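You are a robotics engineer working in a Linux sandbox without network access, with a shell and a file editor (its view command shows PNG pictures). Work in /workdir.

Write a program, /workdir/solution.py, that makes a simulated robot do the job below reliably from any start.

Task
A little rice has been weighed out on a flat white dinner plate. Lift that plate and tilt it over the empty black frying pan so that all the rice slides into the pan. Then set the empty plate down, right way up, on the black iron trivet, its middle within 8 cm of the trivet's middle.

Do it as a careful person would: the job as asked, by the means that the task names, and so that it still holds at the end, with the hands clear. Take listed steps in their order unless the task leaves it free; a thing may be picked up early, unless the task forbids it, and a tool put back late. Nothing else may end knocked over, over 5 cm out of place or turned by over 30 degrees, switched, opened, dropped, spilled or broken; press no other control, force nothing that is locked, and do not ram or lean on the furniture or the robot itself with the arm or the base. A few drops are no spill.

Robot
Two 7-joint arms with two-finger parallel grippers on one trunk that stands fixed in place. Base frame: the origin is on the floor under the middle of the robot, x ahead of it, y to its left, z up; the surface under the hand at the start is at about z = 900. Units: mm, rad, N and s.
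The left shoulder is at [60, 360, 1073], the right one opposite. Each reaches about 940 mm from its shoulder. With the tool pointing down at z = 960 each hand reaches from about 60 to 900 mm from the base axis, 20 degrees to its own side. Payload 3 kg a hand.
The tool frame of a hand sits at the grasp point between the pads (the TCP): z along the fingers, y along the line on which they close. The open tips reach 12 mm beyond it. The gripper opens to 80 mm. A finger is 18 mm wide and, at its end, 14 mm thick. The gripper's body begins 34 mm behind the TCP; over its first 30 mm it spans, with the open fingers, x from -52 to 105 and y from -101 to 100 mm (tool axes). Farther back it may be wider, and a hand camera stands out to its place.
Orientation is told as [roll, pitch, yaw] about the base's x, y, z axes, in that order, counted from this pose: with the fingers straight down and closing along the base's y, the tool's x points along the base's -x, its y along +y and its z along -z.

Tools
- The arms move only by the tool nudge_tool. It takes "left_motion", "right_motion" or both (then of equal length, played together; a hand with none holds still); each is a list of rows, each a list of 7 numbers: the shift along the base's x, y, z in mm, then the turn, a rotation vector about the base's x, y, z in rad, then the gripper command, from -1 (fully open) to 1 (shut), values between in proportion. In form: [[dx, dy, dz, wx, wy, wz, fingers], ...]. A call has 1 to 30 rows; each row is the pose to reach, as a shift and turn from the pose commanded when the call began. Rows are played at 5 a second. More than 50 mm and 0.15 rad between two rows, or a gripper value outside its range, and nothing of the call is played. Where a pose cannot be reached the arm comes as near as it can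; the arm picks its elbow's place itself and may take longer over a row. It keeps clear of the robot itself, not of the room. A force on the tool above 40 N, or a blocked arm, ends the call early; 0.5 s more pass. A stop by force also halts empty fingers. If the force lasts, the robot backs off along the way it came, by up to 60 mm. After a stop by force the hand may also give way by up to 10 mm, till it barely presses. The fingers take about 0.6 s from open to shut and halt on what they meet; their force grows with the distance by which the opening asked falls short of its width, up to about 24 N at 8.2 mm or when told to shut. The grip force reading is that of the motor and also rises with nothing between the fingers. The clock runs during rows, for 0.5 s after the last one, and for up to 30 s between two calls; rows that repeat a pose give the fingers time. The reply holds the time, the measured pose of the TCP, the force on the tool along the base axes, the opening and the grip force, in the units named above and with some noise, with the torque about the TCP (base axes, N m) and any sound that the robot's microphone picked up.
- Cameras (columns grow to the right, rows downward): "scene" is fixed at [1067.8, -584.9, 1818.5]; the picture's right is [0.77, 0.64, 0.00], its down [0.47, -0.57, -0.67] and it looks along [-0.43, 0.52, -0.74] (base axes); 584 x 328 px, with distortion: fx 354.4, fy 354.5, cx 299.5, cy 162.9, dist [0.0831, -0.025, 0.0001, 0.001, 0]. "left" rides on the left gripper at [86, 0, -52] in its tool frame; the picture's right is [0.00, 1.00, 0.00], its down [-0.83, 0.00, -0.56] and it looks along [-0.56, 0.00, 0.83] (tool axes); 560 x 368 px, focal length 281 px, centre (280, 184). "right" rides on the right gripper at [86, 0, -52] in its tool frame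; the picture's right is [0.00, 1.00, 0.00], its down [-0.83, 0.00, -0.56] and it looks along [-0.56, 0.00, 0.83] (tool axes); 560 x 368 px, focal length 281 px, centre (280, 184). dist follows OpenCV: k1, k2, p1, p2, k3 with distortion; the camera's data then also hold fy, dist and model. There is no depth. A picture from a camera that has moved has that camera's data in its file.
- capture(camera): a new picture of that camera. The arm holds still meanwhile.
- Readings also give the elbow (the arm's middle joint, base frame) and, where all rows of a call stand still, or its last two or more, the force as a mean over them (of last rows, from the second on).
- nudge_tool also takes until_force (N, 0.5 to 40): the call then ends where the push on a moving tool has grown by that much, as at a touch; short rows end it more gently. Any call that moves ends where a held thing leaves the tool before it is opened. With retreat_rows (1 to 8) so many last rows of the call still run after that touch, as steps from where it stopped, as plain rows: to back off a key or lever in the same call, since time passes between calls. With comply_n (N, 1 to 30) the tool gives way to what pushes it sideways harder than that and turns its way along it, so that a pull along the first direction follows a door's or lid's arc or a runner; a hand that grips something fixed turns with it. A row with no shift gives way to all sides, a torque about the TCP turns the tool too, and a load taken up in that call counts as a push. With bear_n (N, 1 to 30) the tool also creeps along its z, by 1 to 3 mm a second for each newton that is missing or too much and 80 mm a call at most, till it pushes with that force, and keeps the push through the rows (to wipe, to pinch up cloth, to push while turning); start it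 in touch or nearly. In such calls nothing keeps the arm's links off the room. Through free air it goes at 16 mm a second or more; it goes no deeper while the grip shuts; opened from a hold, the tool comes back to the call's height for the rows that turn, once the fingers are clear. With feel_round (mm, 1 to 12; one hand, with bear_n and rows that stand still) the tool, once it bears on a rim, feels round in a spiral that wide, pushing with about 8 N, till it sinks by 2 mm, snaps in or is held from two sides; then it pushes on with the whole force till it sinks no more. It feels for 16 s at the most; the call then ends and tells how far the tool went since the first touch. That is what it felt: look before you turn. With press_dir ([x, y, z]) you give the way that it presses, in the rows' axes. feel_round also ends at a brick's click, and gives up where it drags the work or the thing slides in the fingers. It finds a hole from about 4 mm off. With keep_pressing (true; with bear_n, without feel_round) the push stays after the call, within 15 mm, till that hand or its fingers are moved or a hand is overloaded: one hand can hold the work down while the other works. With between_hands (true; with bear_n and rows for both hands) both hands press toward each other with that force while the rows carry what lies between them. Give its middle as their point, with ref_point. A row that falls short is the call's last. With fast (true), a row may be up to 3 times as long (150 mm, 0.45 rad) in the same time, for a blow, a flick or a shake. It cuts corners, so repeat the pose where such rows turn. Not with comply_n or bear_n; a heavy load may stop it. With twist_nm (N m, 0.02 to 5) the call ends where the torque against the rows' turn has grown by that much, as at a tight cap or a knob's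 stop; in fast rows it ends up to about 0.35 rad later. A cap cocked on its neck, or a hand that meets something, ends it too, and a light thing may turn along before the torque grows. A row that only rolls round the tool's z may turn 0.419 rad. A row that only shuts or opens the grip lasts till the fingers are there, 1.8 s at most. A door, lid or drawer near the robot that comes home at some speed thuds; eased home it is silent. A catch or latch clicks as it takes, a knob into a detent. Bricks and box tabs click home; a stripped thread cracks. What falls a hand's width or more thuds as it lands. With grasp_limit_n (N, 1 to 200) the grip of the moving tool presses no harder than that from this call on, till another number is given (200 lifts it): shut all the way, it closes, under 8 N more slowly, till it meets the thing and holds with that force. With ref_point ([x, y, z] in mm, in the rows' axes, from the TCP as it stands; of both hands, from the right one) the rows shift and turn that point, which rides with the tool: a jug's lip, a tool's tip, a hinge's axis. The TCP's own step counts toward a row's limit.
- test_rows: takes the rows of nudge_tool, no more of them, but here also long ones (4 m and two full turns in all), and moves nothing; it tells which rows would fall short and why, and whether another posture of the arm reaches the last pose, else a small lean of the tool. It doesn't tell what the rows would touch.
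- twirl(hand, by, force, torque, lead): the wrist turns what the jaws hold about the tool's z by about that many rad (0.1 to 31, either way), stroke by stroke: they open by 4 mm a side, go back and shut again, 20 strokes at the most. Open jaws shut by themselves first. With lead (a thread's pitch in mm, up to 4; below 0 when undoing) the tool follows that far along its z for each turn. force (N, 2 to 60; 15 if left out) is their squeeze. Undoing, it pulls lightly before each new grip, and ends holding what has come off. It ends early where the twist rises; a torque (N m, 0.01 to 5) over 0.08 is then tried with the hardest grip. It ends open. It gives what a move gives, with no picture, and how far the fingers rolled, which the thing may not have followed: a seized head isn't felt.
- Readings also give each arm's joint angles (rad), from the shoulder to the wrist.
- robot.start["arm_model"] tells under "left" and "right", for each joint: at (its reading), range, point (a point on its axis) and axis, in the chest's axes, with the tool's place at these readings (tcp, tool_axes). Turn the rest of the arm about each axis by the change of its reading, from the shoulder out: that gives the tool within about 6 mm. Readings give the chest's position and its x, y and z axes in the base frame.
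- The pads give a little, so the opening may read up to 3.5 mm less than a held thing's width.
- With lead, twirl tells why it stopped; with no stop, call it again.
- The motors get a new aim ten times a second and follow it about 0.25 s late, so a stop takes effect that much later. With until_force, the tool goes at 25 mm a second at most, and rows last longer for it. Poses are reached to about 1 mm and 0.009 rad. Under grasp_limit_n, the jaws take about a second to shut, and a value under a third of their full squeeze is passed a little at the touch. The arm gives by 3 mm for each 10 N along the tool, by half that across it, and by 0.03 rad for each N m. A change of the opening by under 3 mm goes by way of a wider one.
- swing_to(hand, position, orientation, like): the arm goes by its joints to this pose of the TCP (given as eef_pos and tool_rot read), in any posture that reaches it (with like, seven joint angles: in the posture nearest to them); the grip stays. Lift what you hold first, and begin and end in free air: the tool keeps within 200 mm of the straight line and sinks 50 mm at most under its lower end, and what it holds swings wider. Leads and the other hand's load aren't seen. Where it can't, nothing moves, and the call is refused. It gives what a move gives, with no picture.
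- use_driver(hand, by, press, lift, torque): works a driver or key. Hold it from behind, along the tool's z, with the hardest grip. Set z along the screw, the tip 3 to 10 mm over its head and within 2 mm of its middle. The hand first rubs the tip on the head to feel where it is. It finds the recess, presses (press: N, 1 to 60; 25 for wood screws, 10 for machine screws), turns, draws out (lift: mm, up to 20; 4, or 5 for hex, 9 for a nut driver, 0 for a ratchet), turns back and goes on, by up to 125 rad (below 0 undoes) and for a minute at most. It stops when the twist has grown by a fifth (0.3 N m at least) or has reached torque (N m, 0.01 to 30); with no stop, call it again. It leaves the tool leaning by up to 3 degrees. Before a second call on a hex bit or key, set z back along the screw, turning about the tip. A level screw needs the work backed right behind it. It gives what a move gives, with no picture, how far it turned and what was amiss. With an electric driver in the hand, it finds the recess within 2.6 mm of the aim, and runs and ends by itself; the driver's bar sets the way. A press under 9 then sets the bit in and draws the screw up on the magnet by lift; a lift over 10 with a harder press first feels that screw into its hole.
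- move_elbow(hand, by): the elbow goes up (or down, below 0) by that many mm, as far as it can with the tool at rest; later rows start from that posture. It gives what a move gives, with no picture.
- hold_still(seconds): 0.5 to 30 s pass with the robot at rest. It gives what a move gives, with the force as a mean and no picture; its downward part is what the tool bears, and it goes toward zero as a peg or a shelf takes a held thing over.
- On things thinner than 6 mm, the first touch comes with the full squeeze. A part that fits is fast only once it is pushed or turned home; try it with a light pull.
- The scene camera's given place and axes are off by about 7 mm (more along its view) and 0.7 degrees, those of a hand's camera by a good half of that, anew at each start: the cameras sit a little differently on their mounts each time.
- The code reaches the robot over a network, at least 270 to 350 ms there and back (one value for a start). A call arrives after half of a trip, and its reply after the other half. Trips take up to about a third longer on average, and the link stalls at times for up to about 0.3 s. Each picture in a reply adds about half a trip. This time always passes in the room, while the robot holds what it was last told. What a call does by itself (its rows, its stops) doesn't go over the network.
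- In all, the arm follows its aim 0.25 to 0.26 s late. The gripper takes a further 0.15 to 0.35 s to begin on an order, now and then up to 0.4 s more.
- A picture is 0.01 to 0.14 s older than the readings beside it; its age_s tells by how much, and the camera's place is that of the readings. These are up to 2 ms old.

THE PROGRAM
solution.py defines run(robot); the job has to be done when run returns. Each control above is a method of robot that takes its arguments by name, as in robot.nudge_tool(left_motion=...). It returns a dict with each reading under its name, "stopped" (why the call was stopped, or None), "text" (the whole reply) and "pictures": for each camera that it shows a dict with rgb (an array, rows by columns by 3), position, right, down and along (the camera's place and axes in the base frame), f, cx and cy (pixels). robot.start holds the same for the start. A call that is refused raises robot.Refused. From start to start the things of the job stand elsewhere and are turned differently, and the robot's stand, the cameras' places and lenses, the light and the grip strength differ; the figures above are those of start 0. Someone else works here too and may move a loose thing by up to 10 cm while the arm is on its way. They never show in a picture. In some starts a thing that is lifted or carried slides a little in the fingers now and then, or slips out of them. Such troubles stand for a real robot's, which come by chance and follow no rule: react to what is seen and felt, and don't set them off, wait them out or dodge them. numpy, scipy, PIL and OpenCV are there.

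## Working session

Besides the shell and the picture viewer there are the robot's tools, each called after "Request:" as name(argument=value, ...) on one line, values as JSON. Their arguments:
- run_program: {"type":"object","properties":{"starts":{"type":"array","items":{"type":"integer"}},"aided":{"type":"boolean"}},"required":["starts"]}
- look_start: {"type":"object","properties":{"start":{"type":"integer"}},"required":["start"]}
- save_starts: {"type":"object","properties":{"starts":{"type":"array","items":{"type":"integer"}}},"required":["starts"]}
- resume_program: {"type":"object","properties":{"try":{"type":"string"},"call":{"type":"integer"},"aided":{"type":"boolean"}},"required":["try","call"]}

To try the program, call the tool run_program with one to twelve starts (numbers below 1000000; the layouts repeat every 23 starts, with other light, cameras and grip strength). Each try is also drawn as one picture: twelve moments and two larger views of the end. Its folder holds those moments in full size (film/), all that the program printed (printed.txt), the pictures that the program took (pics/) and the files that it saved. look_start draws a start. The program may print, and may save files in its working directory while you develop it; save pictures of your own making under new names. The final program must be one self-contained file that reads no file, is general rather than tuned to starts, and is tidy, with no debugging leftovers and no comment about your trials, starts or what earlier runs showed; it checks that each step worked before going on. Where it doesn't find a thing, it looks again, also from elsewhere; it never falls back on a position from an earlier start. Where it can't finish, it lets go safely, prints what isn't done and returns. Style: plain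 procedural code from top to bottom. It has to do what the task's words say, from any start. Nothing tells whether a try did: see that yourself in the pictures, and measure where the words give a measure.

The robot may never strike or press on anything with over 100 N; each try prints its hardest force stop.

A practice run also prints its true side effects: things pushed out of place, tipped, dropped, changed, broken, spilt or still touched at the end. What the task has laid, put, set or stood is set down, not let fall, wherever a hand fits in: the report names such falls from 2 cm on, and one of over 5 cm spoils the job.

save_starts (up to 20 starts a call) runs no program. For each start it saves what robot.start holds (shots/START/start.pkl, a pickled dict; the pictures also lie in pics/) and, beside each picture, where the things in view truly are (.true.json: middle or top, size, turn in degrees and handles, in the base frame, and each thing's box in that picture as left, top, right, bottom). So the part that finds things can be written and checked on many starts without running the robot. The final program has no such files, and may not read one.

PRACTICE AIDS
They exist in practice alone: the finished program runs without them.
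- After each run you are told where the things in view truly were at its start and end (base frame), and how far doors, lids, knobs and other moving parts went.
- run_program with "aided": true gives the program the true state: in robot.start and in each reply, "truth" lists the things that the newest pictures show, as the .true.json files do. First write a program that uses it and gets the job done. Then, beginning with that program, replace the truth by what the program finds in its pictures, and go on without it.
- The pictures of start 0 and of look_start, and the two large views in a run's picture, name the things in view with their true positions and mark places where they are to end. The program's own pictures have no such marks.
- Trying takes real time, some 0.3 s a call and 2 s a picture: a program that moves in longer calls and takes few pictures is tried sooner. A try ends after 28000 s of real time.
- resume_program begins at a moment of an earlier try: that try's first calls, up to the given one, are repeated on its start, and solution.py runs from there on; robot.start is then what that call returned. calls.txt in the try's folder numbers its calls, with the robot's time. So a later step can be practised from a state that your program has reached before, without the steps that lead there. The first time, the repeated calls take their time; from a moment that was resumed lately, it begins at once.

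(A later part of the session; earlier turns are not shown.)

```bash
cd /workdir && wc -l main.py spy.py && cat main.py | sed -n 1,400p
```

```text
  765 main.py
   70 spy.py
  835 total
"""Pour the rice from the plate into the frying pan, then set the plate on the trivet.

One hand takes the plate by its rim, reaching in level from beyond the counter's front edge.
The camera of the other hand watches. Lengths are in mm, azimuths in rad, pitch and tilt in degrees.
Places on the counter are kept with z = 0.
"""
from types import SimpleNamespace

import cv2
import numpy as np
from scipy.ndimage import grey_closing
from scipy.optimize import least_squares
from scipy.spatial.transform import Rotation

UP = np.array([0.0, 0.0, 1.0])
COUNTER = 900.0
STAND_TOP = COUNTER + 18.0  # top of the scale and of the trivet
PLATE_RADIUS, RIM_TOP = 135.5, STAND_TOP + 24.5
PAN_RADIUS, PAN_TOP, FLOOR_RADIUS, PAN_FLOOR = 141.0, COUNTER + 50.0, 113.0, COUNTER + 4.0
BAR_PITCH = 20.3
CELL = 3.0  # of the maps of the counter
EDGE_BLUR = 5.0  # the stone's colour bleeds this far past its edge

SHOULDERS = {"left": np.array([60.0, 360.0, 0.0]), "right": np.array([60.0, -360.0, 0.0])}
LEVEL_POSTURES = {"left": [0.08, 0.18, 0.07, 2.51, 2.38, 1.0, -1.27], "right": [1.2, 0.3, 0.0, 2.1, -1.87, 1.38, 0.8]}
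WATCH_POSTURES = {"left": None, "right": [-0.6, 0.2, 0.0, 1.3, 0.0, 1.4, 0.5]}
TOOL_DOWN = np.diag([-1.0, 1.0, -1.0])
CAMERA_PLACE = np.array([86.0, 0.0, -52.0])
CAMERA_AXES = np.array([[0.0, 1.0, 0.0], [-0.8272, 0.0, -0.562], [-0.562, 0.0, 0.8272]])
PALM = 34.0  # from the grasp point back to the gripper's body
FAR_LIP = 2 * PLATE_RADIUS - PALM  # from the grasp point to the far side of a plate held at full depth
CARRY_HEIGHT = COUNTER + 141  # just enough for the gripper's body to pass over the scale
LEVEL_PITCH = -6  # makes up for the droop of the plate in the fingers
EMPTY_PITCH = 25  # the empty plate is carried sloping, so that it levers less on the fingers

# Ways to pour, best first: steepest pitch, turn from the arm's line (degrees), lip short of the pan's middle.
POURS = [(104, 62, 15), (104, 62, 35), (100, 55, 45), (96, 48, 55), (90, 42, 60), (84, 40, 65), (76, 30, 65)]


class Unfinished(Exception):
    """The job cannot go on."""


class Slipped(Unfinished):
    """The plate has left the fingers."""


def heading(azimuth):
    return np.array([np.cos(azimuth), np.sin(azimuth), 0.0])


def bearing(vector):
    return np.arctan2(vector[1], vector[0])


def unit(vector):
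    return vector / np.linalg.norm(vector)


def distance(one, other):
    return np.linalg.norm((one - other)[:2])


# ---------------------------------------------------------------- seeing

def project(picture, points):
    """Pixel places of points of the base frame; NaN for those out of view."""
    ray = points - np.asarray(picture["position"])
    depth = ray @ np.asarray(picture["along"])
    depth = np.where(depth > 20, depth, np.nan)
    x, y = ray @ np.asarray(picture["right"]) / depth, ray @ np.asarray(picture["down"]) / depth
    if picture.get("dist") is not None:
        k1, k2, p1, p2, k3 = picture["dist"]
        r2 = np.where(x * x + y * y < 1.6, x * x + y * y, np.nan)
        gain = 1 + k1 * r2 + k2 * r2 ** 2 + k3 * r2 ** 3
        x, y = x * gain + 2 * p1 * x * y + p2 * (r2 + 2 * x * x), y * gain + 2 * p2 * x * y + p1 * (r2 + 2 * y * y)
    return np.stack([picture["cx"] + picture["f"] * x, picture["cy"] + picture.get("fy", picture["f"]) * y], -1)


def sample(image, pixels):
    """Values of the image at a two-dimensional array of pixel places, and which of them lie inside it."""
    pixels = np.nan_to_num(pixels, nan=-9.0).clip(-9, 9999).astype(np.float32)
    inside = (pixels > 1).all(-1) & (pixels[..., 0] < image.shape[1] - 2) & (pixels[..., 1] < image.shape[0] - 2)
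    return cv2.remap(image, pixels[..., 0], pixels[..., 1], cv2.INTER_LINEAR, borderMode=cv2.BORDER_REPLICATE), inside


def grey(picture):
    return cv2.GaussianBlur(np.asarray(picture["rgb"], np.float32).mean(2), (0, 0), 0.6) + 8


def map_grid(centre, half):
    steps = CELL * np.arange(-int(half / CELL), int(half / CELL) + 1)
    return centre + np.stack(np.meshgrid(steps, steps, [0.0], indexing="ij"), -1)[:, :, 0]


def kernel_grid(half):
    """x, y and radius of the cells of a filter kernel."""
    x, y, _ = map_grid(0.0, half).transpose(2, 0, 1)
    return x, y, np.hypot(x, y)


def top_view(picture, grid, height):
    """Log brightness of the level plane at this height, and where it is in view."""
    view, seen = sample(grey(picture), project(picture, grid + height * UP))
    return np.log(view), seen.astype(np.float32)


def blur(view, mm):
    return cv2.GaussianBlur(view, (0, 0), mm / CELL)


def match(view, kernel):
    return cv2.filter2D(view.astype(np.float32), -1, kernel, borderType=cv2.BORDER_CONSTANT)


def disc_mean(view, radius):
    disc = kernel_grid(radius)[2] <= radius
    return match(view, disc / disc.sum())


def speckle(view):
    """Near 1 on the granite, near 0 on smooth things."""
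    return np.minimum(np.abs(blur(view, 2.0) - blur(view, 6.0)) / 0.04, 1.0)


def circle_votes(view, seen, radius, softness, order):
    """How well the edges round each place run along a circle: order 1 bright inside, order 2 either way."""
    smooth = blur(view, 2.5)
    slope = cv2.Sobel(smooth, -1, 0, 1) + 1j * cv2.Sobel(smooth, -1, 1, 0)
    slope = (slope / np.hypot(np.abs(slope), softness)) ** order * seen
    x, y, r = kernel_grid(radius + 24)
    line, band = (np.exp(-0.5 * ((r - radius) / width) ** 2) for width in (3.0, 10.0))
    kernel = (line / line.sum() - band / band.sum()) * (-np.exp(1j * np.arctan2(y, x))) ** order
    return (match(slope.real, kernel.real) + match(slope.imag, kernel.imag)).clip(0)


# The three maps are scaled so that chance likenesses stay under about 1.

def plate_map(picture, grid):
    """A white disc."""
    view, seen = top_view(picture, grid, RIM_TOP)
    white = (view > np.log(np.median(grey(picture))) + 0.35) * seen
    return circle_votes(view, seen, PLATE_RADIUS, 0.5, 1) * disc_mean(white, 125) / 0.13


def pan_map(picture, grid):
    """A rim above a lighter floor, smooth inside and not white."""
    view, seen = top_view(picture, grid, PAN_TOP)
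    rim = circle_votes(view, seen, PAN_RADIUS, 0.12, 2)
    floor = circle_votes(*top_view(picture, grid, PAN_FLOOR), FLOOR_RADIUS, 0.12, 1)
    dark = view < np.log(np.percentile(grey(picture), 99)) - 0.5
    return np.sqrt(rim * floor) * disc_mean((1 - speckle(view)) * dark * seen, 130) / 0.06


def trivet_map(picture, grid):
    """Parallel bars within a ring."""
    view, seen = top_view(picture, grid, STAND_TOP)
    detail = (view - blur(view, 9.0)) * seen
    detail /= np.sqrt(blur(detail ** 2, 12.0)) + 0.02
    x, y, r = kernel_grid(96)
    score = 0.0
    for turn in np.arange(0, np.pi, np.pi / 30):
        bars = np.cos((x * np.cos(turn) + y * np.sin(turn)) * 2 * np.pi / BAR_PITCH)
        pattern = np.where(r < 76, bars, np.where(r < 95, np.cos((r - 85) * np.pi / 10), 0.0))
        score = np.maximum(score, match(detail, pattern / np.abs(pattern).sum()))
    return score / 0.32


def find(score_map, pictures, near=None):
    """The best find in these pictures, near a given place or anywhere in reach, and its picture; else None twice."""
    centre, reach = (np.array([600.0, 0.0, 0.0]), 650) if near is None else (near, 140)
    grid = map_grid(centre, reach + 150)
    best, found = 1.25 if near is None else 1.0, (None, None)
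    for picture in pictures:
        score = score_map(picture, grid) * (np.linalg.norm(grid - centre, axis=-1) < reach)
        if score.max() > best:
            best, found = score.max(), (grid[np.unravel_index(score.argmax(), score.shape)], picture)
    return found


def rim_points(centre, normal=UP):
    first = unit(np.cross(normal, [0.0, 1.0, 0.0]))
    angles = np.arange(120)[:, None] * np.pi / 60
    return centre + PLATE_RADIUS * (np.cos(angles) * first + np.sin(angles) * np.cross(normal, first))


def rim_edges(picture, image, rim, reach):
    """For each rim point: the best bright-to-dark edge within reach, its outward direction and its contrast."""
    pixels = project(picture, rim)
    outward = (np.roll(pixels, -1, 0) - np.roll(pixels, 1, 0)) @ [[0, 1], [-1, 0]]
    sense = np.sign(np.sum(outward * (pixels - project(picture, rim.mean(0))), 1))
    outward *= (sense / np.linalg.norm(outward, axis=1))[:, None]
    steps = np.arange(-reach - 1, reach + 1.1, 0.25)
    profile, inside = sample(image, pixels[:, None] + steps[:, None] * outward[:, None])
    drop = profile[:, :-8] - profile[:, 8:]
    contrast = drop.max(1) / profile.max(1) * inside.all(1)
    return pixels + steps[4:-4][drop.argmax(1)][:, None] * outward, outward, contrast


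def fit_rim(picture, rim_of, guesses):
    """Adjust the likeliest guesses at rim_of's values till its rim lies on the plate's outline; None if none does."""
    def misses(change):
        return np.nan_to_num(np.sum((project(picture, rim_of(values + change)) - edges) * outward, 1)[good], nan=9.0)

    image, best, most = grey(picture), None, 40
    for values in sorted(guesses, key=lambda v: -np.nansum(rim_edges(picture, image, rim_of(v), 3)[2]))[:4]:
        for reach, loss in ((8, "soft_l1"), (6, "soft_l1"), (3, "cauchy")):
            edges, outward, contrast = rim_edges(picture, image, rim_of(values), reach)
            good = contrast > 0.12
            if good.sum() < 40:
                break
            fit = least_squares(misses, np.zeros(5), bounds=(-25, 25), loss=loss, f_scale=0.5, max_nfev=12)
            values = values + fit.x
        else:
            if np.sum(np.abs(fit.fun) < 0.8) > most:
                best, most = rim_of(values), np.sum(np.abs(fit.fun) < 0.8)
    return best


def lying_plate(picture, near):
    """The rim of a plate that lies about level near this place; None if the picture shows none."""
    def rim_of(values):
        return rim_points(values[:3], UP + np.radians([*values[3:], 0.0]))

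    place, _ = find(plate_map, [picture], near)
    leans = [(0, 0), (8, 0), (-8, 0), (0, 8), (0, -8)]
    return None if place is None else fit_rim(picture, rim_of, [np.r_[place + RIM_TOP * UP, lean] for lean in leans])


def granite_view(picture, grid):
    """How much each place has the colour and grain of the stone round the grid's middle, and where it is in view."""
    rgb, seen = sample(np.asarray(picture["rgb"], np.float32), project(picture, grid + COUNTER * UP))
    colour = np.log(blur(rgb, 3.0) + 8)
    tint = colour[..., [0, 2]] - colour[..., [1]]
    grain = blur(speckle(colour[..., 1]), 9.0) * seen
    radius = np.linalg.norm(grid - grid.mean((0, 1)), axis=-1)
    stone = (radius > 160) & (radius < 400) & (grain > 0.5)
    offset = tint - (np.median(tint[stone], 0) if stone.any() else 1.0)
    likeness = np.exp(-0.5 * np.sum(offset ** 2, -1) / 0.05 ** 2) * np.minimum(grain / 0.3, 1.0)
    return likeness.astype(np.float32), seen.astype(np.float32)


def counter_edge(pictures, plate):
    """Azimuth from the counter's front edge inward and the plate's distance from that edge; None if not seen."""
    azimuths, depths, half = bearing(plate) + np.radians(np.arange(-85, 85.1, 0.5)), np.arange(40, 300, CELL), 540
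    along, across = np.meshgrid(np.r_[-480:-150:6, 150:480:6], depths)
    votes = np.zeros((len(azimuths), len(depths) - 4))
    for picture in pictures:
        centre, _ = find(plate_map, [picture], plate)
        if centre is None:
            continue
        granite, seen = granite_view(picture, map_grid(centre, half))
        for row, azimuth in enumerate(azimuths):
            offsets = along[..., None] * heading(azimuth + np.pi / 2) - across[..., None] * heading(azimuth)
            cells = (offsets[..., 1::-1] + half) / CELL
            value, weight = sample(granite, cells)[0], sample(seen, cells)[0]
            votes[row] += ((value[:-4] - value[4:]) * weight[:-4] * weight[4:]).mean(1).clip(0) ** 2
    row, column = np.unravel_index(votes.argmax(), votes.shape)
    return (azimuths[row], depths[column + 2] - EDGE_BLUR) if votes.max() > 0.25 ** 2 else None


def held_plate(picture, grip):
    """The rim of the plate that is held at this pose; None if it is not made out."""
    def rim_of(values):
        axes = grip[1] @ Rotation.from_euler("xz", [-values[0], values[1]], degrees=True).as_matrix()
        return rim_points(grip[0] + axes @ values[2:], -axes[:, 1])

    return fit_rim(picture, rim_of, [np.array([droop, 0.0, 0.0, sink, depth]) for droop in range(-10, 46, 3)
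                                     for sink in (-15.0, -5.0, 5.0) for depth in (104.0, 124.0)])


def facing(rim):
    """The way that the plate's face looks."""
    centre = rim.mean(0)
    return unit(np.cross(rim[0] - centre, rim[30] - centre))


def rice_on_plate(picture, grip):
    """Whether dark specks lie on the far quarter of the held plate; None if its face is not made out."""
    rim = held_plate(picture, grip)
    if rim is None or facing(rim) @ unit(np.asarray(picture["position"]) - rim.mean(0)) < 0.25:
        return None
    centre = rim.mean(0)
    spokes = np.stack([np.interp(np.arange(0, 120, 0.25), np.arange(120), part, period=120) for part in (rim - centre).T], 1)
    face = centre + np.arange(0.3, 0.975, 0.0125)[:, None, None] * spokes
    view, seen = sample(np.log(grey(picture)), project(picture, face))
    darker = grey_closing(view, size=(1, 15), mode="wrap") - view
    return bool(np.sum((darker > 0.12) & seen & (spokes @ unit(centre - grip[0]) > 0.7 * PLATE_RADIUS)) >= 4)


# ---------------------------------------------------------------- moving

def measured_pose(reply, side):
    turn = Rotation.from_euler("xyz", reply[side + "_tool_rot"]).as_matrix()
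    return np.array(reply[side + "_eef_pos"], float), turn @ TOOL_DOWN


def grip_width(hand):
    return hand.reply[hand.side + "_grip_width"]


def load(hand):
    return -hand.reply[hand.side + "_ft_force"][2]


def holds_plate(hand):
    """The fingers are shut, and there is something between them or they bear the plate's weight."""
    return hand.opening == 0 and (grip_width(hand) > 0.8 or load(hand) > 4.0)


def edgewise(azimuth, pitch):
    """Tool axes with the fingers along the azimuth, pitched down, one finger above the other."""
    along = heading(azimuth) * np.cos(np.radians(pitch)) - UP * np.sin(np.radians(pitch))
    right = heading(azimuth - np.pi / 2)
    return np.stack([right, np.cross(along, right), along], 1)


def azimuth_of(hand):
    """The azimuth of a hand that is held edgewise."""
    return bearing(hand.pose[1][:, 0]) + np.pi / 2


def camera_pose(place, target, down):
    """The pose that puts a hand's camera at this place, looking at the target."""
    along = unit(target - place)
    right = unit(np.cross(down, along))
    axes = Rotation.from_matrix(np.stack([right, np.cross(along, right), along], 1) @ CAMERA_AXES).as_matrix()
    return place - axes @ CAMERA_PLACE, axes


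def swing(robot, hand, pose, posture=None):
    """Go to a far pose by the joints; False if that cannot be done."""
    options = {} if posture is None else {"like": posture}
    orientation = Rotation.from_matrix(pose[1] @ TOOL_DOWN).as_euler("xyz")
    try:
        hand.reply = robot.swing_to(hand=hand.side, position=pose[0].tolist(), orientation=orientation.tolist(), **options)
    except robot.Refused:
        return False
    arrived = np.linalg.norm(measured_pose(hand.reply, hand.side)[0] - pose[0]) < 10
    hand.pose = pose if arrived else measured_pose(hand.reply, hand.side)
    return arrived


def rows(hand, poses):
    place, axes = hand.pose
    motion = [[*(p - place).tolist(), *Rotation.from_matrix(a @ axes.T).as_rotvec().tolist(), 1.0 - hand.opening / 40.0]
              for p, a in poses]
    return {hand.side + "_motion": motion}


def reachable(robot, hand, poses):
    return "every row is in reach" in robot.test_rows(**rows(hand, poses))["text"]


def play(robot, hand, poses, **options):
    """Play one row for each pose; False if the hand was stopped or fell short."""
    for first in range(0, len(poses), 30):
        batch = poses[first:first + 30]
        hand.reply = robot.nudge_tool(**rows(hand, batch), **options)
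        if hand.reply["stopped"] or "out of reach" in hand.reply["text"]:
            hand.pose = measured_pose(hand.reply, hand.side)
            return False
        hand.pose = batch[-1]
    return True


def between(start, end, share):
    turn = Rotation.from_matrix(end[1] @ start[1].T).as_rotvec()
    return start[0] + share * (end[0] - start[0]), Rotation.from_rotvec(share * turn).as_matrix() @ start[1]


def move(robot, hand, poses, speed=150, spin=0.45, rest=0, **options):
    """Go through the poses at an even pace (mm/s, rad/s), easing in and out, and rest for some rows."""
    legs = list(zip([hand.pose] + poses, poses))
    times = np.cumsum([0] + [max(np.linalg.norm(b[0] - a[0]) / speed, Rotation.from_matrix(b[1] @ a[1].T).magnitude() / spin, 1e-6)
                             for a, b in legs])
    pace = np.convolve(np.ones(int(np.ceil(times[-1] * 5))), np.ones(3 if speed > 40 else 1))
    path = []
    for time in np.cumsum(pace) / pace.sum() * times[-1]:
        leg = min(np.searchsorted(times, time, "right"), len(legs)) - 1
        path.append(between(*legs[leg], (time - times[leg]) / (times[leg + 1] - times[leg])))
    return play(robot, hand, path + path[-1:] * rest, **options)


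def carry(robot, hand, poses, **options):
    """Move with the plate, and make sure that it is still held."""
    arrived = move(robot, hand, poses, rest=2, **options)
    if not holds_plate(hand):
        raise Slipped("the plate slipped out of the fingers")
    if not arrived:
        raise Unfinished("the hand with the plate was stopped on its way")


def set_fingers(robot, hand, opening):
    hand.opening = opening
    play(robot, hand, [hand.pose] * 3)


def shifted(pose, shift):
    return pose[0] + shift, pose[1]
```

```bash
cd /workdir && sed -n 400,800p main.py; echo ------; cat spy.py
```

```text
    return pose[0] + shift, pose[1]


def capture(robot, camera):
    return robot.capture(camera=camera)["pictures"][camera]


# ---------------------------------------------------------------- the steps

def survey(robot, hands):
    """Find the three things and the counter's edge, looking from further places till all are seen."""
    pictures = list(robot.start["pictures"].values())
    lookouts = [(side, np.array([x, y * sign, COUNTER + 520]), np.array([x + 120, y * sign, COUNTER]))
                for x, y in ((400, 260), (560, 400), (560, 160)) for side, sign in (("right", -1), ("left", 1))]
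    while True:
        plate, pan, trivet = (find(score_map, pictures)[0] for score_map in (plate_map, pan_map, trivet_map))
        edge = None if plate is None else counter_edge(pictures, plate)
        missing = [name for name, found in (("plate", plate), ("pan", pan), ("trivet", trivet), ("counter's edge", edge))
                   if found is None]
        if not missing:
            return SimpleNamespace(plate=plate, pan=pan, trivet=trivet, azimuth=edge[0], inward=heading(edge[0]),
                                   left=heading(edge[0] + np.pi / 2), edge=None, rim_top=RIM_TOP, trims={})
        if not lookouts:
            raise Unfinished("the " + " and the ".join(missing) + " could not be found")
        side, place, target = lookouts.pop(0)
        if swing(robot, hands[side], camera_pose(place, target, heading(0.0))):
            pictures.append(capture(robot, side))


def choose_hands(hands, world):
    """The hand that best reaches the plate, the pan and the trivet, and the other one."""
    def strain(side):
        shoulder = SHOULDERS[side]
        return max(distance(world.pan, shoulder) / 830, distance(world.trivet, shoulder) / 1000,
                   distance(world.plate - 330 * world.inward, shoulder) / 660)
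    return [hands[side] for side in sorted(hands, key=strain)]


def post_watcher(robot, watcher, world):
    """Put the free hand where it is out of the way and sees the pan and the plate."""
    for spread in (1.0, 0.8, 0.6):
        if watcher.side == "right":
            place = world.pan + spread * 380 * heading(np.radians(-100)) + (COUNTER + 470) * UP
            pose = camera_pose(place, world.pan + (COUNTER + 150) * UP, UP)
        else:
            place = world.plate - 60 * world.inward + spread * 130 * world.left + (COUNTER + 580) * UP
            pose = camera_pose(place, (world.plate + world.pan) / 2 + (COUNTER + 30) * UP, -UP)
        if swing(robot, watcher, pose, WATCH_POSTURES[watcher.side]):
            return
    raise Unfinished("the free hand cannot get out of the way")


def look(robot, cameras, world):
    """New pictures; the cameras that stand still are put right by how they saw the plate."""
    pictures = [dict(capture(robot, camera)) for camera in cameras]
    for camera, picture in zip(cameras, pictures):
        picture["position"] = np.asarray(picture["position"]) + world.trims.get(camera, 0.0)
    return pictures


def viewing_pose(plate, azimuth):
    """Before and above the plate, with all of it in the hand camera's picture."""
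    place = plate - 190 * heading(azimuth) - 90 * heading(azimuth + np.pi / 2) + (COUNTER + 290) * UP
    return place, edgewise(azimuth, 45)


def measure_plate(robot, hand, watcher, world):
    """Find the plate's middle and the height of its near rim from close by; gives the still cameras' pictures."""
    for _ in range(4):
        hand.opening = 80
        move(robot, hand, [viewing_pose(world.plate, world.azimuth)])
        *pictures, close = look(robot, [watcher.side, "scene", hand.side], world)
        rim = lying_plate(close, world.plate)
        if rim is None:
            plate, _ = find(plate_map, pictures + [close])
            world.plate = world.plate - 40 * world.left if plate is None else plate
            continue
        world.plate, world.rim_top = rim.mean(0) * [1, 1, 0], rim[np.argmin(rim @ world.inward), 2]
        if hand.side not in world.trims and world.rim_top > RIM_TOP - 11:
            world.trims[hand.side], world.rim_top = (RIM_TOP - world.rim_top) * UP, RIM_TOP
        if world.edge is None:
            edge = counter_edge(pictures + [close], world.plate)
            if edge is None:
                continue
            world.edge = world.plate @ world.inward - edge[1]
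        if world.plate @ world.inward - world.edge > 165 or facing(rim)[2] < np.cos(np.radians(16)):
            raise Unfinished("the plate lies where the fingers cannot get under its rim")
        return pictures
    raise Unfinished("the plate is not seen lying near the counter's edge")


def approach_plate(robot, hand, watcher, world):
    """Bring the open fingers before the plate's rim; False if the plate has been moved meanwhile."""
    before = [find(plate_map, [picture], world.plate)[0] for picture in measure_plate(robot, hand, watcher, world)]
    hand.opening = 16
    axes = edgewise(world.azimuth, 12)
    before_rim = world.plate - 115 * world.inward + (world.rim_top + 0.5) * UP - 45 * axes[:, 2], axes
    if not move(robot, hand, [shifted(before_rim, 70 * UP - 15 * world.inward), before_rim]):
        return False
    cameras = [watcher.side, "scene"]
    after = [find(plate_map, [picture], world.plate)[0] for picture in look(robot, cameras, world)]
    if any(a is not None and b is not None and distance(a, b) > 9 for a, b in zip(before, after)):
        return False
    for camera, seen in zip(cameras, after):
        if seen is not None:
            world.trims.setdefault(camera, world.plate - seen)
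    return True


def draw_plate_out(robot, hand, world):
    """Pinch the rim and draw the plate out over the scale's front, so that a finger fits deep under it."""
    at_rim = shifted(hand.pose, 45 * hand.pose[1][:, 2])
    move(robot, hand, [at_rim], speed=25, until_force=6)
    if distance(hand.pose[0], at_rim[0]) > 7:
        return False
    set_fingers(robot, hand, 0)
    if not 0.8 < grip_width(hand) < 8:
        return False
    # The plate's foot is steered to the left, past the scale's button.
    aside = 0.5 if world.rim_top > RIM_TOP - 11 else 0.0
    pull = max(0.0, world.plate @ world.inward - world.edge - 81) * (aside * world.left - world.inward)
    pinch = hand.pose
    move(robot, hand, [shifted(pinch, pull)], speed=40)
    world.plate = world.plate + (hand.pose[0] - pinch[0]) * [1, 1, 0]
    return grip_width(hand) > 0.8


def grip_deep(robot, hand, world):
    """Slide the fingers in till the rim meets the palm, and shut them on the plate's thick part."""
    set_fingers(robot, hand, 18)
    deep = world.plate - (PLATE_RADIUS - PALM - 6) * world.inward + (world.rim_top - 9.3) * UP, edgewise(world.azimuth, 3)
    if not move(robot, hand, [shifted(deep, 2 * UP - 17 * world.inward)], speed=25, spin=0.3, until_force=8):
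        return False
    move(robot, hand, [deep], speed=15, until_force=6)
    set_fingers(robot, hand, 0)
    return grip_width(hand) > 4.0


def lay_down(robot, hand, world):
    """Lower the plate by feel where it is, with its rim drawn out past the counter's edge."""
    place = hand.pose[0] * [1, 1, 0]
    place += (world.edge - 25 - place @ world.inward) * world.inward
    axes = edgewise(world.azimuth, 8)
    if move(robot, hand, [(place + (COUNTER + 130) * UP, axes), (place + (COUNTER + 90) * UP, axes)], speed=50):
        move(robot, hand, [(place + (COUNTER + 18) * UP, axes)], speed=25, until_force=6)


def check_level(robot, hand, watcher, world, least_width=0.8):
    """Make sure that the full plate has not sagged in the fingers, else lay it down; gives the picture taken."""
    picture = look(robot, [watcher.side], world)[0]
    rim = held_plate(picture, hand.pose)
    if load(hand) < 5.0:
        play(robot, hand, [hand.pose] * 4)
    sagged = rim is not None and facing(rim) @ heading(azimuth_of(hand)) > np.sin(np.radians(21))
    if sagged or load(hand) < 4.3 or grip_width(hand) < least_width:
        if grip_width(hand) > 0.8:
            lay_down(robot, hand, world)
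        raise Slipped("the plate slid in the fingers")
    return picture


def take_plate(robot, hand, watcher, world):
    """Get a deep grip on the plate and lift it."""
    for _ in range(4):
        if approach_plate(robot, hand, watcher, world):
            if draw_plate_out(robot, hand, world) and grip_deep(robot, hand, world):
                grip = hand.pose[0]
                carry(robot, hand, [(grip + 40 * UP, edgewise(world.azimuth, -3))], speed=45)
                carry(robot, hand, [(grip * [1, 1, 0] + CARRY_HEIGHT * UP, edgewise(world.azimuth, LEVEL_PITCH))], speed=80)
                pan, _ = find(pan_map, [check_level(robot, hand, watcher, world, least_width=2.2)], world.pan)
                world.pan = world.pan if pan is None else pan
                return
            world.edge -= 5
        withdraw(robot, hand)
    raise Unfinished("the fingers got no hold of the plate")


def withdraw(robot, hand):
    """Open the fingers, draw them straight back off the rim and rise."""
    set_fingers(robot, hand, 18)
    move(robot, hand, [shifted(hand.pose, 2 * UP - 50 * hand.pose[1][:, 2])], speed=40)
    rise = 100 * UP - 15 * heading(azimuth_of(hand))
    if not reachable(robot, hand, [shifted(hand.pose, rise)]):
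        move(robot, hand, [shifted(hand.pose, [0.0, 0.4 * SHOULDERS[hand.side][1], 10.0])], speed=80, until_force=10)
    move(robot, hand, [shifted(hand.pose, rise)])


def lip_pose(lip, azimuth, pitch, tilt, height):
    """The pose that has the far side of the plate over the place lip, at this height above the counter."""
    tilt = np.radians(tilt)
    reach = heading(azimuth) * (FAR_LIP * np.cos(tilt) + 6 * np.sin(tilt)) + UP * (6 * np.cos(tilt) - FAR_LIP * np.sin(tilt))
    return lip + (COUNTER + height) * UP - reach, edgewise(azimuth, pitch)


def flick(hanging, azimuth, pitch, strength=1.0):
    """The two ends of a swing of the hanging plate from the wrist."""
    return [(hanging[0] + end * 24 * heading(azimuth), edgewise(azimuth, pitch - end * 4.2)) for end in (strength, -strength)]


def plan_pour(robot, hand, pan):
    """The steepest pour in reach. The plate droops in the fingers, the more the nearer it is to level."""
    line = bearing(pan - SHOULDERS[hand.side])
    for steepest, turn, short in POURS:
        azimuth, lip = line - np.radians(turn), pan - short * heading(line - np.radians(turn) / 2)
        stages = [(LEVEL_PITCH, 10, 107), (5, 27, 105), (25, 41, 65), (45, 49, 44), (55, 51, 42), (65, 56, 40),
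                  (75, 66, 40), (steepest, steepest - 9, 40)]
        path = [lip_pose(lip, azimuth, *stage) for stage in stages]
        if reachable(robot, hand, path[::2] + flick(path[-1], azimuth, steepest + 1)):
            rising = [lip_pose(lip, azimuth, *stage) for stage in [(65, 56, 60), (45, 45, 85), (EMPTY_PITCH, 38, 115)]]
            return SimpleNamespace(azimuth=azimuth, steepest=steepest, over=path[0], tipping=path[1:4],
                                   emptying=path[4:], rising=rising)
    raise Unfinished("the pan is out of reach")


def go_over_pan(robot, hand, watcher, world):
    """Carry the plate level over the pan, following the pan if it has been moved."""
    lifted = hand.pose
    for _ in range(4):
        pour = plan_pour(robot, hand, world.pan)
        legs = int(distance(hand.pose[0], pour.over[0]) > 110) + 1
        for left in range(legs, 0, -1):
            carry(robot, hand, [between(hand.pose, pour.over, 1 / left)], speed=120)
            picture = check_level(robot, hand, watcher, world)
        pan, _ = find(pan_map, [picture], world.pan)
        if pan is None:
            pan, _ = find(pan_map, look(robot, [hand.side, "scene"], world), world.pan)
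        if pan is None:
            carry(robot, hand, [lifted], speed=120)
            pan, _ = find(pan_map, look(robot, [watcher.side, "scene"], world))
            if pan is None:
                raise Unfinished("the pan is not seen any more")
            if distance(pan, world.pan) < 18:
                carry(robot, hand, [pour.over], speed=120)
        if distance(pan, world.pan) < 18:
            return pour
        world.pan = pan
    raise Unfinished("the pan does not stay in its place")


def pour_rice(robot, hand, watcher, world):
    """Tip the plate till it hangs in the pan, shake off what clings, and look whether it is empty."""
    pour = go_over_pan(robot, hand, watcher, world)
    carry(robot, hand, pour.tipping, spin=0.4)
    for _ in range(2):
        carry(robot, hand, pour.emptying, spin=0.25)
        # Held by its thick part, the plate hangs less steeply and needs a harder shake; that grip also bears it.
        tilt = pour.steepest - (21 if grip_width(hand) > 4.4 else 12)
        shake = flick(hand.pose, pour.azimuth, pour.steepest, np.interp(tilt, [82, 90], [1.0, 0.6]))
        play(robot, hand, shake * 3 + [hand.pose] * 2)
        carry(robot, hand, pour.rising, speed=170, spin=0.5)
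        left_over = rice_on_plate(look(robot, [watcher.side], world)[0], hand.pose)
        if left_over is None:
            left_over = rice_on_plate(look(robot, ["scene"], world)[0], hand.pose)
        if not left_over:
            return True
    return False


def landing_path(grip, azimuth, carry_pitch):
    """From the carry down to level: the plate's far side stays low while the hand comes down."""
    low_pitch = min(carry_pitch + 3, 5)
    stages = [(60, 215, carry_pitch), (60, 160, carry_pitch), (20, 85, low_pitch), (6, 38, low_pitch), (0, 14, 7), (0, -6, 8)]
    return [(grip + ahead * heading(azimuth) + height * UP, edgewise(azimuth, pitch)) for ahead, height, pitch in stages]


def plan_landing(robot, hand, world, target, margin):
    """A way to lay the plate near the target with the gripper's body staying before the counter's edge."""
    for turn in np.radians([0, 15, -15, 30, -30, 40]):
        azimuth = world.azimuth + turn
        grip = target - 108 * heading(azimuth) + (RIM_TOP - 8.5) * UP
        body = grip @ world.inward - PALM * np.cos(turn) + 31 * abs(np.sin(turn))
        excess = max(0.0, body + margin - world.edge)
        path = landing_path(grip - excess * world.inward, azimuth, EMPTY_PITCH)
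        if excess < 62 and reachable(robot, hand, path + [shifted(path[-1], 14 * UP - 50 * heading(azimuth))]):
            return path
    raise Unfinished("there is no way to set the plate down on the trivet")


def land_plate(robot, hand, path):
    """Lower the plate by feel and let go once it stands; False, and up again, if it does not come to stand."""
    move(robot, hand, path[1:3], speed=90)
    move(robot, hand, path[3:5], speed=25, until_force=9)
    if hand.pose[0][2] < path[4][0][2] + 6:
        for _ in range(3):
            move(robot, hand, path[5:], speed=10, until_force=5)
            play(robot, hand, [hand.pose] * 3)
            if load(hand) < 3.5:
                break
        if load(hand) < 4.5:
            withdraw(robot, hand)
            return True
    carry(robot, hand, path[2::-1], speed=80)
    return False


def set_on_trivet(robot, hand, watcher, world):
    """Carry the plate over the trivet, following the trivet if it has been moved, and set it down."""
    trivet, _ = find(trivet_map, look(robot, [watcher.side, "scene"], world), world.trivet)
    world.trivet = world.trivet if trivet is None else trivet
    halfway = world.plate - 50 * world.inward + (COUNTER + 260) * UP, edgewise(world.azimuth, EMPTY_PITCH)
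    carry(robot, hand, [halfway], speed=170, spin=0.5)
    margin = 8
    for _ in range(6):
        path = plan_landing(robot, hand, world, world.trivet, margin)
        carry(robot, hand, path[:1], speed=170)
        trivet, _ = find(trivet_map, look(robot, [hand.side, watcher.side, "scene"], world), world.trivet)
        if trivet is not None and distance(trivet, world.trivet) > 22:
            world.trivet = trivet
            continue
        if land_plate(robot, hand, path):
            return
        margin += 10
    raise Unfinished("the plate does not come to stand on the trivet")


def plate_on_trivet(robot, hand, world):
    """Whether the plate is seen standing level over the trivet's middle."""
    hand.opening = 80
    move(robot, hand, [viewing_pose(world.trivet, azimuth_of(hand))])
    for camera in (hand.side, "scene"):
        rim = lying_plate(look(robot, [camera], world)[0], world.trivet)
        if rim is not None:
            world.plate = rim.mean(0) * [1, 1, 0]
            return distance(world.plate, world.trivet) < 75 and facing(rim)[2] > np.cos(np.radians(5))
    return False


def put_back(robot, hand, world):
    """Set a plate that is still held down where it was taken from."""
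    above = world.plate - 108 * world.inward + (COUNTER + 200) * UP, edgewise(world.azimuth, 5)
    move(robot, hand, [shifted(hand.pose, 60 * UP)], until_force=15)
    if move(robot, hand, [above]) and holds_plate(hand):
        lay_down(robot, hand, world)
    if load(hand) < 4.5:
        withdraw(robot, hand)
    else:
        print("The plate could not be put back and is still held.")


def run(robot):
    hands = {side: SimpleNamespace(side=side, pose=measured_pose(robot.start, side), opening=80, reply=robot.start)
             for side in SHOULDERS}
    hand, poured = None, False
    try:
        world = survey(robot, hands)
        hand, watcher = choose_hands(hands, world)
        post_watcher(robot, watcher, world)
        if not swing(robot, hand, viewing_pose(world.plate, world.azimuth), LEVEL_POSTURES[hand.side]):
            raise Unfinished("the hand cannot get to the plate")
        for _ in range(4):
            try:
                take_plate(robot, hand, watcher, world)
                poured = poured or pour_rice(robot, hand, watcher, world)
                set_on_trivet(robot, hand, watcher, world)
            except Slipped as trouble:
                print(f"Taking the plate anew: {trouble}.")
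                withdraw(robot, hand)
                continue
            if plate_on_trivet(robot, hand, world):
                print("Done." if poured else "Not done: some rice seems to cling to the plate still.")
                return
        raise Unfinished("the plate did not get to the trivet in four tries")
    except Unfinished as trouble:
        if hand is not None and holds_plate(hand):
            put_back(robot, hand, world)
        print(f"Not done: {'' if poured else 'pouring the rice and '}setting the plate on the trivet, because {trouble}.")
------


# ======== practice harness ========
import builtins, pickle, time as _time, traceback
np.set_printoptions(precision=1, suppress=True, linewidth=200)
_LOG = open('log.txt', 'w')
_K = {}
_N = [0]
def _log(*a): builtins.print(*a, file=_LOG, flush=True)
def _tag(p): return p.get('tag', '0')
def _truth(r):
    for t in r.get('truth', []) or []:
        c = np.array(t.get('centre', t.get('top')), float); c[2] = 0
        if t['name'] == 'frying pan': c = c - 88 * heading(np.radians(t['yaw']))
        if t['name'] in ('frying pan', 'trivet', 'kitchen scale') and t['name'] in _K and np.linalg.norm(c - _K[t['name']]) > 3:
            _log('MOVED', t['name'], c - _K[t['name']]); builtins.print('MOVED', t['name'], c - _K[t['name']])
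        _K[t['name']] = c
def _rep(tag, r, h):
    p, R = measured_pose(r, h); pit = np.degrees(np.arctan2(-R[2, 2], -R[2, 1]))
    s = f"{_N[0]:3d} {tag:16s} t{r['clock']:5.1f} {p.round()} pit{pit:4.0f} Fz{r[h+'_ft_force'][2]:5.1f} T{(np.array(r[h+'_ft_torque'])@R)[0]:5.2f} w{r[h+'_grip_width']:4.1f} f{r[h+'_gripper_force']:3.0f}"
    for t in r.get('truth', []) or []:
        if t['name'] == 'dinner plate':
            d = (np.array(t['centre']) - p) @ R
            s += f" | tilt{t['tilt']:3.0f} dist{np.linalg.norm(d):6.1f} side{d[0]:3.0f}"
    extra = [l[:110] for l in r['text'].split('\n') if not l.startswith(('left_', 'right_', 'chest', 'clock')) and 'allow a turn' not in l and 'mean' not in l]
    _log(s, *extra); _truth(r)
class _Spy:
    def __init__(s, robot): s.r = robot; s.start = robot.start; s.Refused = robot.Refused
    def _who(s): return [f.name for f in traceback.extract_stack() if f.name not in ('play', 'move', 'carry', 'set_fingers', 'swing', '_who', 'nudge_tool', 'swing_to', 'wrapped')][-1][:16]
    def nudge_tool(s, **k):
        _N[0] += 1; r = s.r.nudge_tool(**k); _rep(s._who(), r, 'left' if 'left_motion' in k else 'right'); return r
    def swing_to(s, **k):
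        _N[0] += 1
        try: r = s.r.swing_to(**k)
        except s.Refused as e: _log('REFUSED', k, e); builtins.print('REFUSED', k['hand']); raise
        _rep('swing', r, k['hand']); _log('      joints', np.array(r[k['hand'] + '_joint angles'])); return r
    def test_rows(s, **k):
        _N[0] += 1; r = s.r.test_rows(**k)
        if 'every row is in reach' not in r['text']: _log('      test:', r['text'][:160].replace('\n', ' '))
        return r
    def capture(s, **k):
        _N[0] += 1; r = s.r.capture(**k); r['pictures'][k['camera']]['tag'] = f"{_N[0]:03d}_{k['camera']}"; _truth(r); return r
def _wrap(name, tell):
    f = globals()[name]
    def wrapped(*a, **k):
        out = f(*a, **k); tell(a, out); return out
    globals()[name] = wrapped
_NAMES = {'plate_map': 'dinner plate', 'pan_map': 'frying pan', 'trivet_map': 'trivet'}
def _err(name, p): return '' if p is None or name not in _K else f'err{(p - _K[name])[:2]}'
_wrap('find', lambda a, o: _log('      find', a[0].__name__, [p.get('tag', '0') for p in a[1]], None if o[0] is None else (o[0][:2], o[1].get('tag')), _err(_NAMES[a[0].__name__], o[0])))
_wrap('lying_plate', lambda a, o: _log('      lying', None if o is None else (o.mean(0), 'tilt', round(np.degrees(np.arccos(facing(o)[2]))), _err('dinner plate', o.mean(0)))))
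_wrap('counter_edge', lambda a, o: _log('      edge', o and (round(np.degrees(o[0]), 1), o[1])))
_wrap('plan_pour', lambda a, o: builtins.print('pour', o.steepest, end='; '))
_wrap('plan_landing', lambda a, o: _log('      LANDING', round(np.degrees(bearing(o[-1][1][:, 2]))), 'edge', round(a[2].edge - _K0.get('plate', np.zeros(3)) @ a[2].inward)))
_wrap('take_plate', lambda a, o: None)
def _rice(a, o):
    pickle.dump((dict(a[0]), a[1]), open(f'rice_{a[0]["tag"]}.pkl', 'wb')); _log('      RICE', o); builtins.print('rice', o, end='; ')
_wrap('rice_on_plate', _rice)
def _held(a, o):
    pickle.dump((dict(a[0]), a[1]), open(f'held_{a[0]["tag"]}.pkl', 'wb'))
    _log('      HELD', None if o is None else (round(np.degrees(np.arcsin(facing(o) @ heading(bearing(a[1][1][:, 0]) + np.pi / 2)))), round(np.linalg.norm(o.mean(0) - a[1][0]))))
_wrap('held_plate', _held)
_wrap('lay_down', lambda a, o: builtins.print('LAID DOWN', end='; '))
_wrap('approach_plate', lambda a, o: builtins.print('approach', end='; '))
_K0 = {}
_run = run
def run(robot):
    _truth(robot.start); _K0['plate'] = _K.get('dinner plate', np.zeros(3))
    try: _run(_Spy(robot))
    except Exception: _log(traceback.format_exc()); raise
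```

```bash
cd /workdir && cat t6.py && cat dev.py && ls runs | tail -40 && ls runs/*/rice*.pkl | wc -l
```

```text
import sys,pickle,glob,re,main
from main import *
from PIL import Image,ImageDraw
src=open('main.py').read(); a=src.index('def rice_on_plate'); b=src.index('# ---------------------------------------------------------------- moving')
code=re.sub(r'return bool\((.*)\)\n',r'return (\1),darker,face,facing(rim)*10,seen&(spokes@unit(centre-grip[0])>0.7*PLATE_RADIUS)\n',src[a:b]).replace('def rice_on_plate','def dbg'); exec(code)
tiles=[]
for f in sum([sorted(glob.glob(g)) for g in sys.argv[1:]],[]):
    pic,pose=pickle.load(open(f,'rb')); out=dbg(pic,pose)
    c=project(pic,pose[0]+110*pose[1][:,2]); S=int(170*pic['f']/np.linalg.norm(pose[0]+110*pose[1][:,2]-pic['position']))
    x,y=np.nan_to_num(c).astype(int)
    im=Image.fromarray(pic['rgb']).crop((x-S,y-S,x+S,y+S)).resize((300,300),Image.BICUBIC)
    T=Image.new('RGB',(600,300)); T.paste(im,(0,0))
    if out is None: txt='None'
    else:
        r,d,face,v,seen=out; d=d*seen
        nrm=np.cross(face[-1,0]-face[-1,240],face[-1,120]-face[-1,360]); nrm/=np.linalg.norm(nrm); ray=pic['position']-face[-1].mean(0)
        txt=f'{r} {d.max():.2f} {(d>.08).sum()} {(d>.12).sum()} cos{nrm@ray/np.linalg.norm(ray):.2f}'
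        dr=ImageDraw.Draw(T); q=(project(pic,face)-[x-S,y-S]+.5)*150/S
        T.paste(im,(300,0))
        for pt in q[-1][::6]: dr.point((pt[0]+300,pt[1]),fill='lime')
        for pt in q[d>.08]: dr.point((pt[0]+300,pt[1]),fill='blue')
        for pt in q[d>.12]: dr.point((pt[0]+300,pt[1]),fill='red')
        txt+=f' {v.round(0)}'
    print(f,txt)
    ImageDraw.Draw(T).text((3,3),f[5:]+'  '+txt,fill='yellow'); tiles.append(T)
W=Image.new('RGB',(1800,300*((len(tiles)+2)//3)))
for j,T in enumerate(tiles): W.paste(T,(600*(j%3),300*(j//3)))
W.save('m0.png')
import json,pickle,numpy as np,cv2
from scipy.spatial.transform import Rotation as Rot
from PIL import Image
def load(i):
    s=pickle.load(open(f'/workdir/shots/{i}/start.pkl','rb'))
    th={}
    for c in ['scene','left','right']:
        for t in json.load(open(f'/workdir/shots/{i}/pics/000_{c}.true.json'))['things']: th[t['name']]=t
    return s,th
def loadpic(path):
    p=json.load(open(path[:-4]+'.json'))
    for k in ['position','right','down','along']: p[k]=np.array(p[k])
    p['rgb']=np.array(Image.open(path).convert('RGB'))
    return p
def project(p,P):
    d=np.asarray(P,float)-p['position']
    z=d@p['along']; x=d@p['right']/z; y=d@p['down']/z
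    if 'dist' in p and p['dist'] is not None:
        k1,k2,p1,p2,k3=p['dist']; r2=x*x+y*y; g=1+k1*r2+k2*r2**2+k3*r2**3
        x,y=x*g+2*p1*x*y+p2*(r2+2*x*x), y*g+p1*(r2+2*y*y)+2*p2*x*y
    return np.stack([p['cx']+p['f']*x,p['cy']+p.get('fy',p['f'])*y],-1)
def frame(th):
    t=th['dinner plate']; a=np.radians(t['yaw']+90)
    n=np.array([np.cos(a),np.sin(a),0]); u=np.array([-n[1],n[0],0])
    return np.array(t['centre'][:2]+[0.]),u,n
def ortho(p,o,u,n,z,ur=(-600,500),nr=(-250,450),res=1.0):
    U,N=np.meshgrid(np.arange(ur[1],ur[0],-res),np.arange(nr[1],nr[0],-res))
    P=o+U[...,None]*u+N[...,None]*n+np.array([0,0,z])
    q=project(p,P).astype(np.float32)
    return cv2.remap(p['rgb'],q[...,0],q[...,1],cv2.INTER_CUBIC)
def things(th):
    o,u,n=frame(th)
    t=th['frying pan']; a=np.radians(t['yaw']); c=np.array(t['centre'])-88*np.array([np.cos(a),np.sin(a),0])
    tr=np.array(th['trivet'].get('top',th['trivet'].get('centre')))
    return o,u,n,c,tr,a
class Arm:
    def __init__(s,start,hand):
        m=start['arm_model'][hand]; s.at=np.array(m['at']); s.rng=np.array(m['range'])
        C=np.array(start['chest axes']).T; c=np.array(start['chest position'])
        s.pt=np.array(m['point'])@C.T+c; s.ax=np.array(m['axis'])@C.T; s.ax/=np.linalg.norm(s.ax,axis=1)[:,None]
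        s.tcp=C@m['tcp']+c; s.R=C@np.array(m['tool_axes']).T
    def fk(s,q):
        R=np.eye(3); t=np.zeros(3); P=[];A=[]
        for i in range(7):
            P.append(R@s.pt[i]+t); A.append(R@s.ax[i])
            Ri=Rot.from_rotvec(s.ax[i]*(q[i]-s.at[i])).as_matrix()
            t=t+R@(s.pt[i]-Ri@s.pt[i]); R=R@Ri
        return R@s.tcp+t,R@s.R,np.array(P),np.array(A)
    def ik(s,p,R,q0,it=100,m=0.0):
        q=np.array(q0,float)
        for k in range(it):
            x,Rx,P,A=s.fk(q)
            e=np.r_[(p-x)/300,Rot.from_matrix(R@Rx.T).as_rotvec()]
            if np.abs(e).max()<1e-4: break
            J=np.vstack([np.cross(A,x-P).T/300,A.T])
            free=np.ones(7)
            for _ in range(3):
                Jf=J*free
                dq=Jf.T@np.linalg.solve(Jf@Jf.T+1e-3*np.eye(6),e)
                bad=((q+dq<s.rng[:,0]+m)|(q+dq>s.rng[:,1]-m))&(free>0)&((q<=s.rng[:,0]+m+1e-6)|(q>=s.rng[:,1]-m-1e-6))
                if not bad.any(): break
                free[bad]=0
            dq*=min(1,0.3/max(1e-9,np.abs(dq).max()))
            q=np.clip(q+dq,s.rng[:,0]+m,s.rng[:,1]-m)
        return q,np.linalg.norm(e[:3])*300,np.linalg.norm(e[3:])
def toolR(az,pitch,side):
    z=np.array([np.cos(az)*np.cos(pitch),np.sin(az)*np.cos(pitch),-np.sin(pitch)])
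    x=side*np.array([-np.sin(az),np.cos(az),0])
    return np.stack([x,np.cross(z,x),z],1)
013_start8
013_start9
014_start13
014_start14
015_start15
015_start16
015_start17
015_start18
015_start19
015_start20
015_start21
015_start22
015_start28
015_start30
016_start1
016_start16
016_start19
016_start28
016_start30
016_start7
017_start16
017_start17
017_start19
017_start5
017_start7
018_start11
018_start12
018_start16
018_start17
018_start2
018_start22
018_start4
019_start11
019_start12
019_start17
019_start23
019_start24
019_start25
019_start26
019_start27
31
```

```bash
cd /workdir && python3 t6.py 'runs/016_start28/rice*.pkl' 'runs/017_start5/rice*.pkl' 'runs/015_start28/rice*.pkl' 'runs/016_start7/rice*.pkl' 'runs/016_start30/rice*.pkl' 'runs/017_start7/rice*.pkl' 'runs/019_start2[3-7]/rice*.pkl'
```

```text
runs/016_start28/rice_033_left.pkl True 0.14 56 6 cos0.38 [ 2. -2. 10.]
runs/016_start28/rice_038_left.pkl True 0.16 42 8 cos0.38 [ 2. -2. 10.]
runs/016_start28/rice_043_left.pkl False 0.13 48 2 cos0.37 [ 2. -2. 10.]
runs/017_start5/rice_028_left.pkl False 0.12 25 1 cos0.32 [ 2. -2. 10.]
runs/017_start5/rice_033_left.pkl False 0.12 34 0 cos0.25 [ 2. -3.  9.]
runs/016_start30/rice_037_right.pkl False 0.05 0 0 cos0.67 [-1. -3. 10.]
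runs/017_start7/rice_030_right.pkl False 0.06 0 0 cos0.81 [-1. -5.  9.]
runs/019_start23/rice_029_right.pkl False 0.04 0 0 cos0.69 [-1. -3. 10.]
runs/019_start24/rice_030_right.pkl False 0.03 0 0 cos0.63 [-1. -2. 10.]
runs/019_start25/rice_029_right.pkl False 0.02 0 0 cos0.61 [-1. -2. 10.]
runs/019_start25/rice_034_right.pkl False 0.02 0 0 cos0.67 [-1. -3. 10.]
runs/019_start26/rice_029_right.pkl False 0.05 0 0 cos0.68 [-1. -3. 10.]
runs/019_start27/rice_034_right.pkl False 0.02 0 0 cos0.69 [-1. -3.  9.]
```

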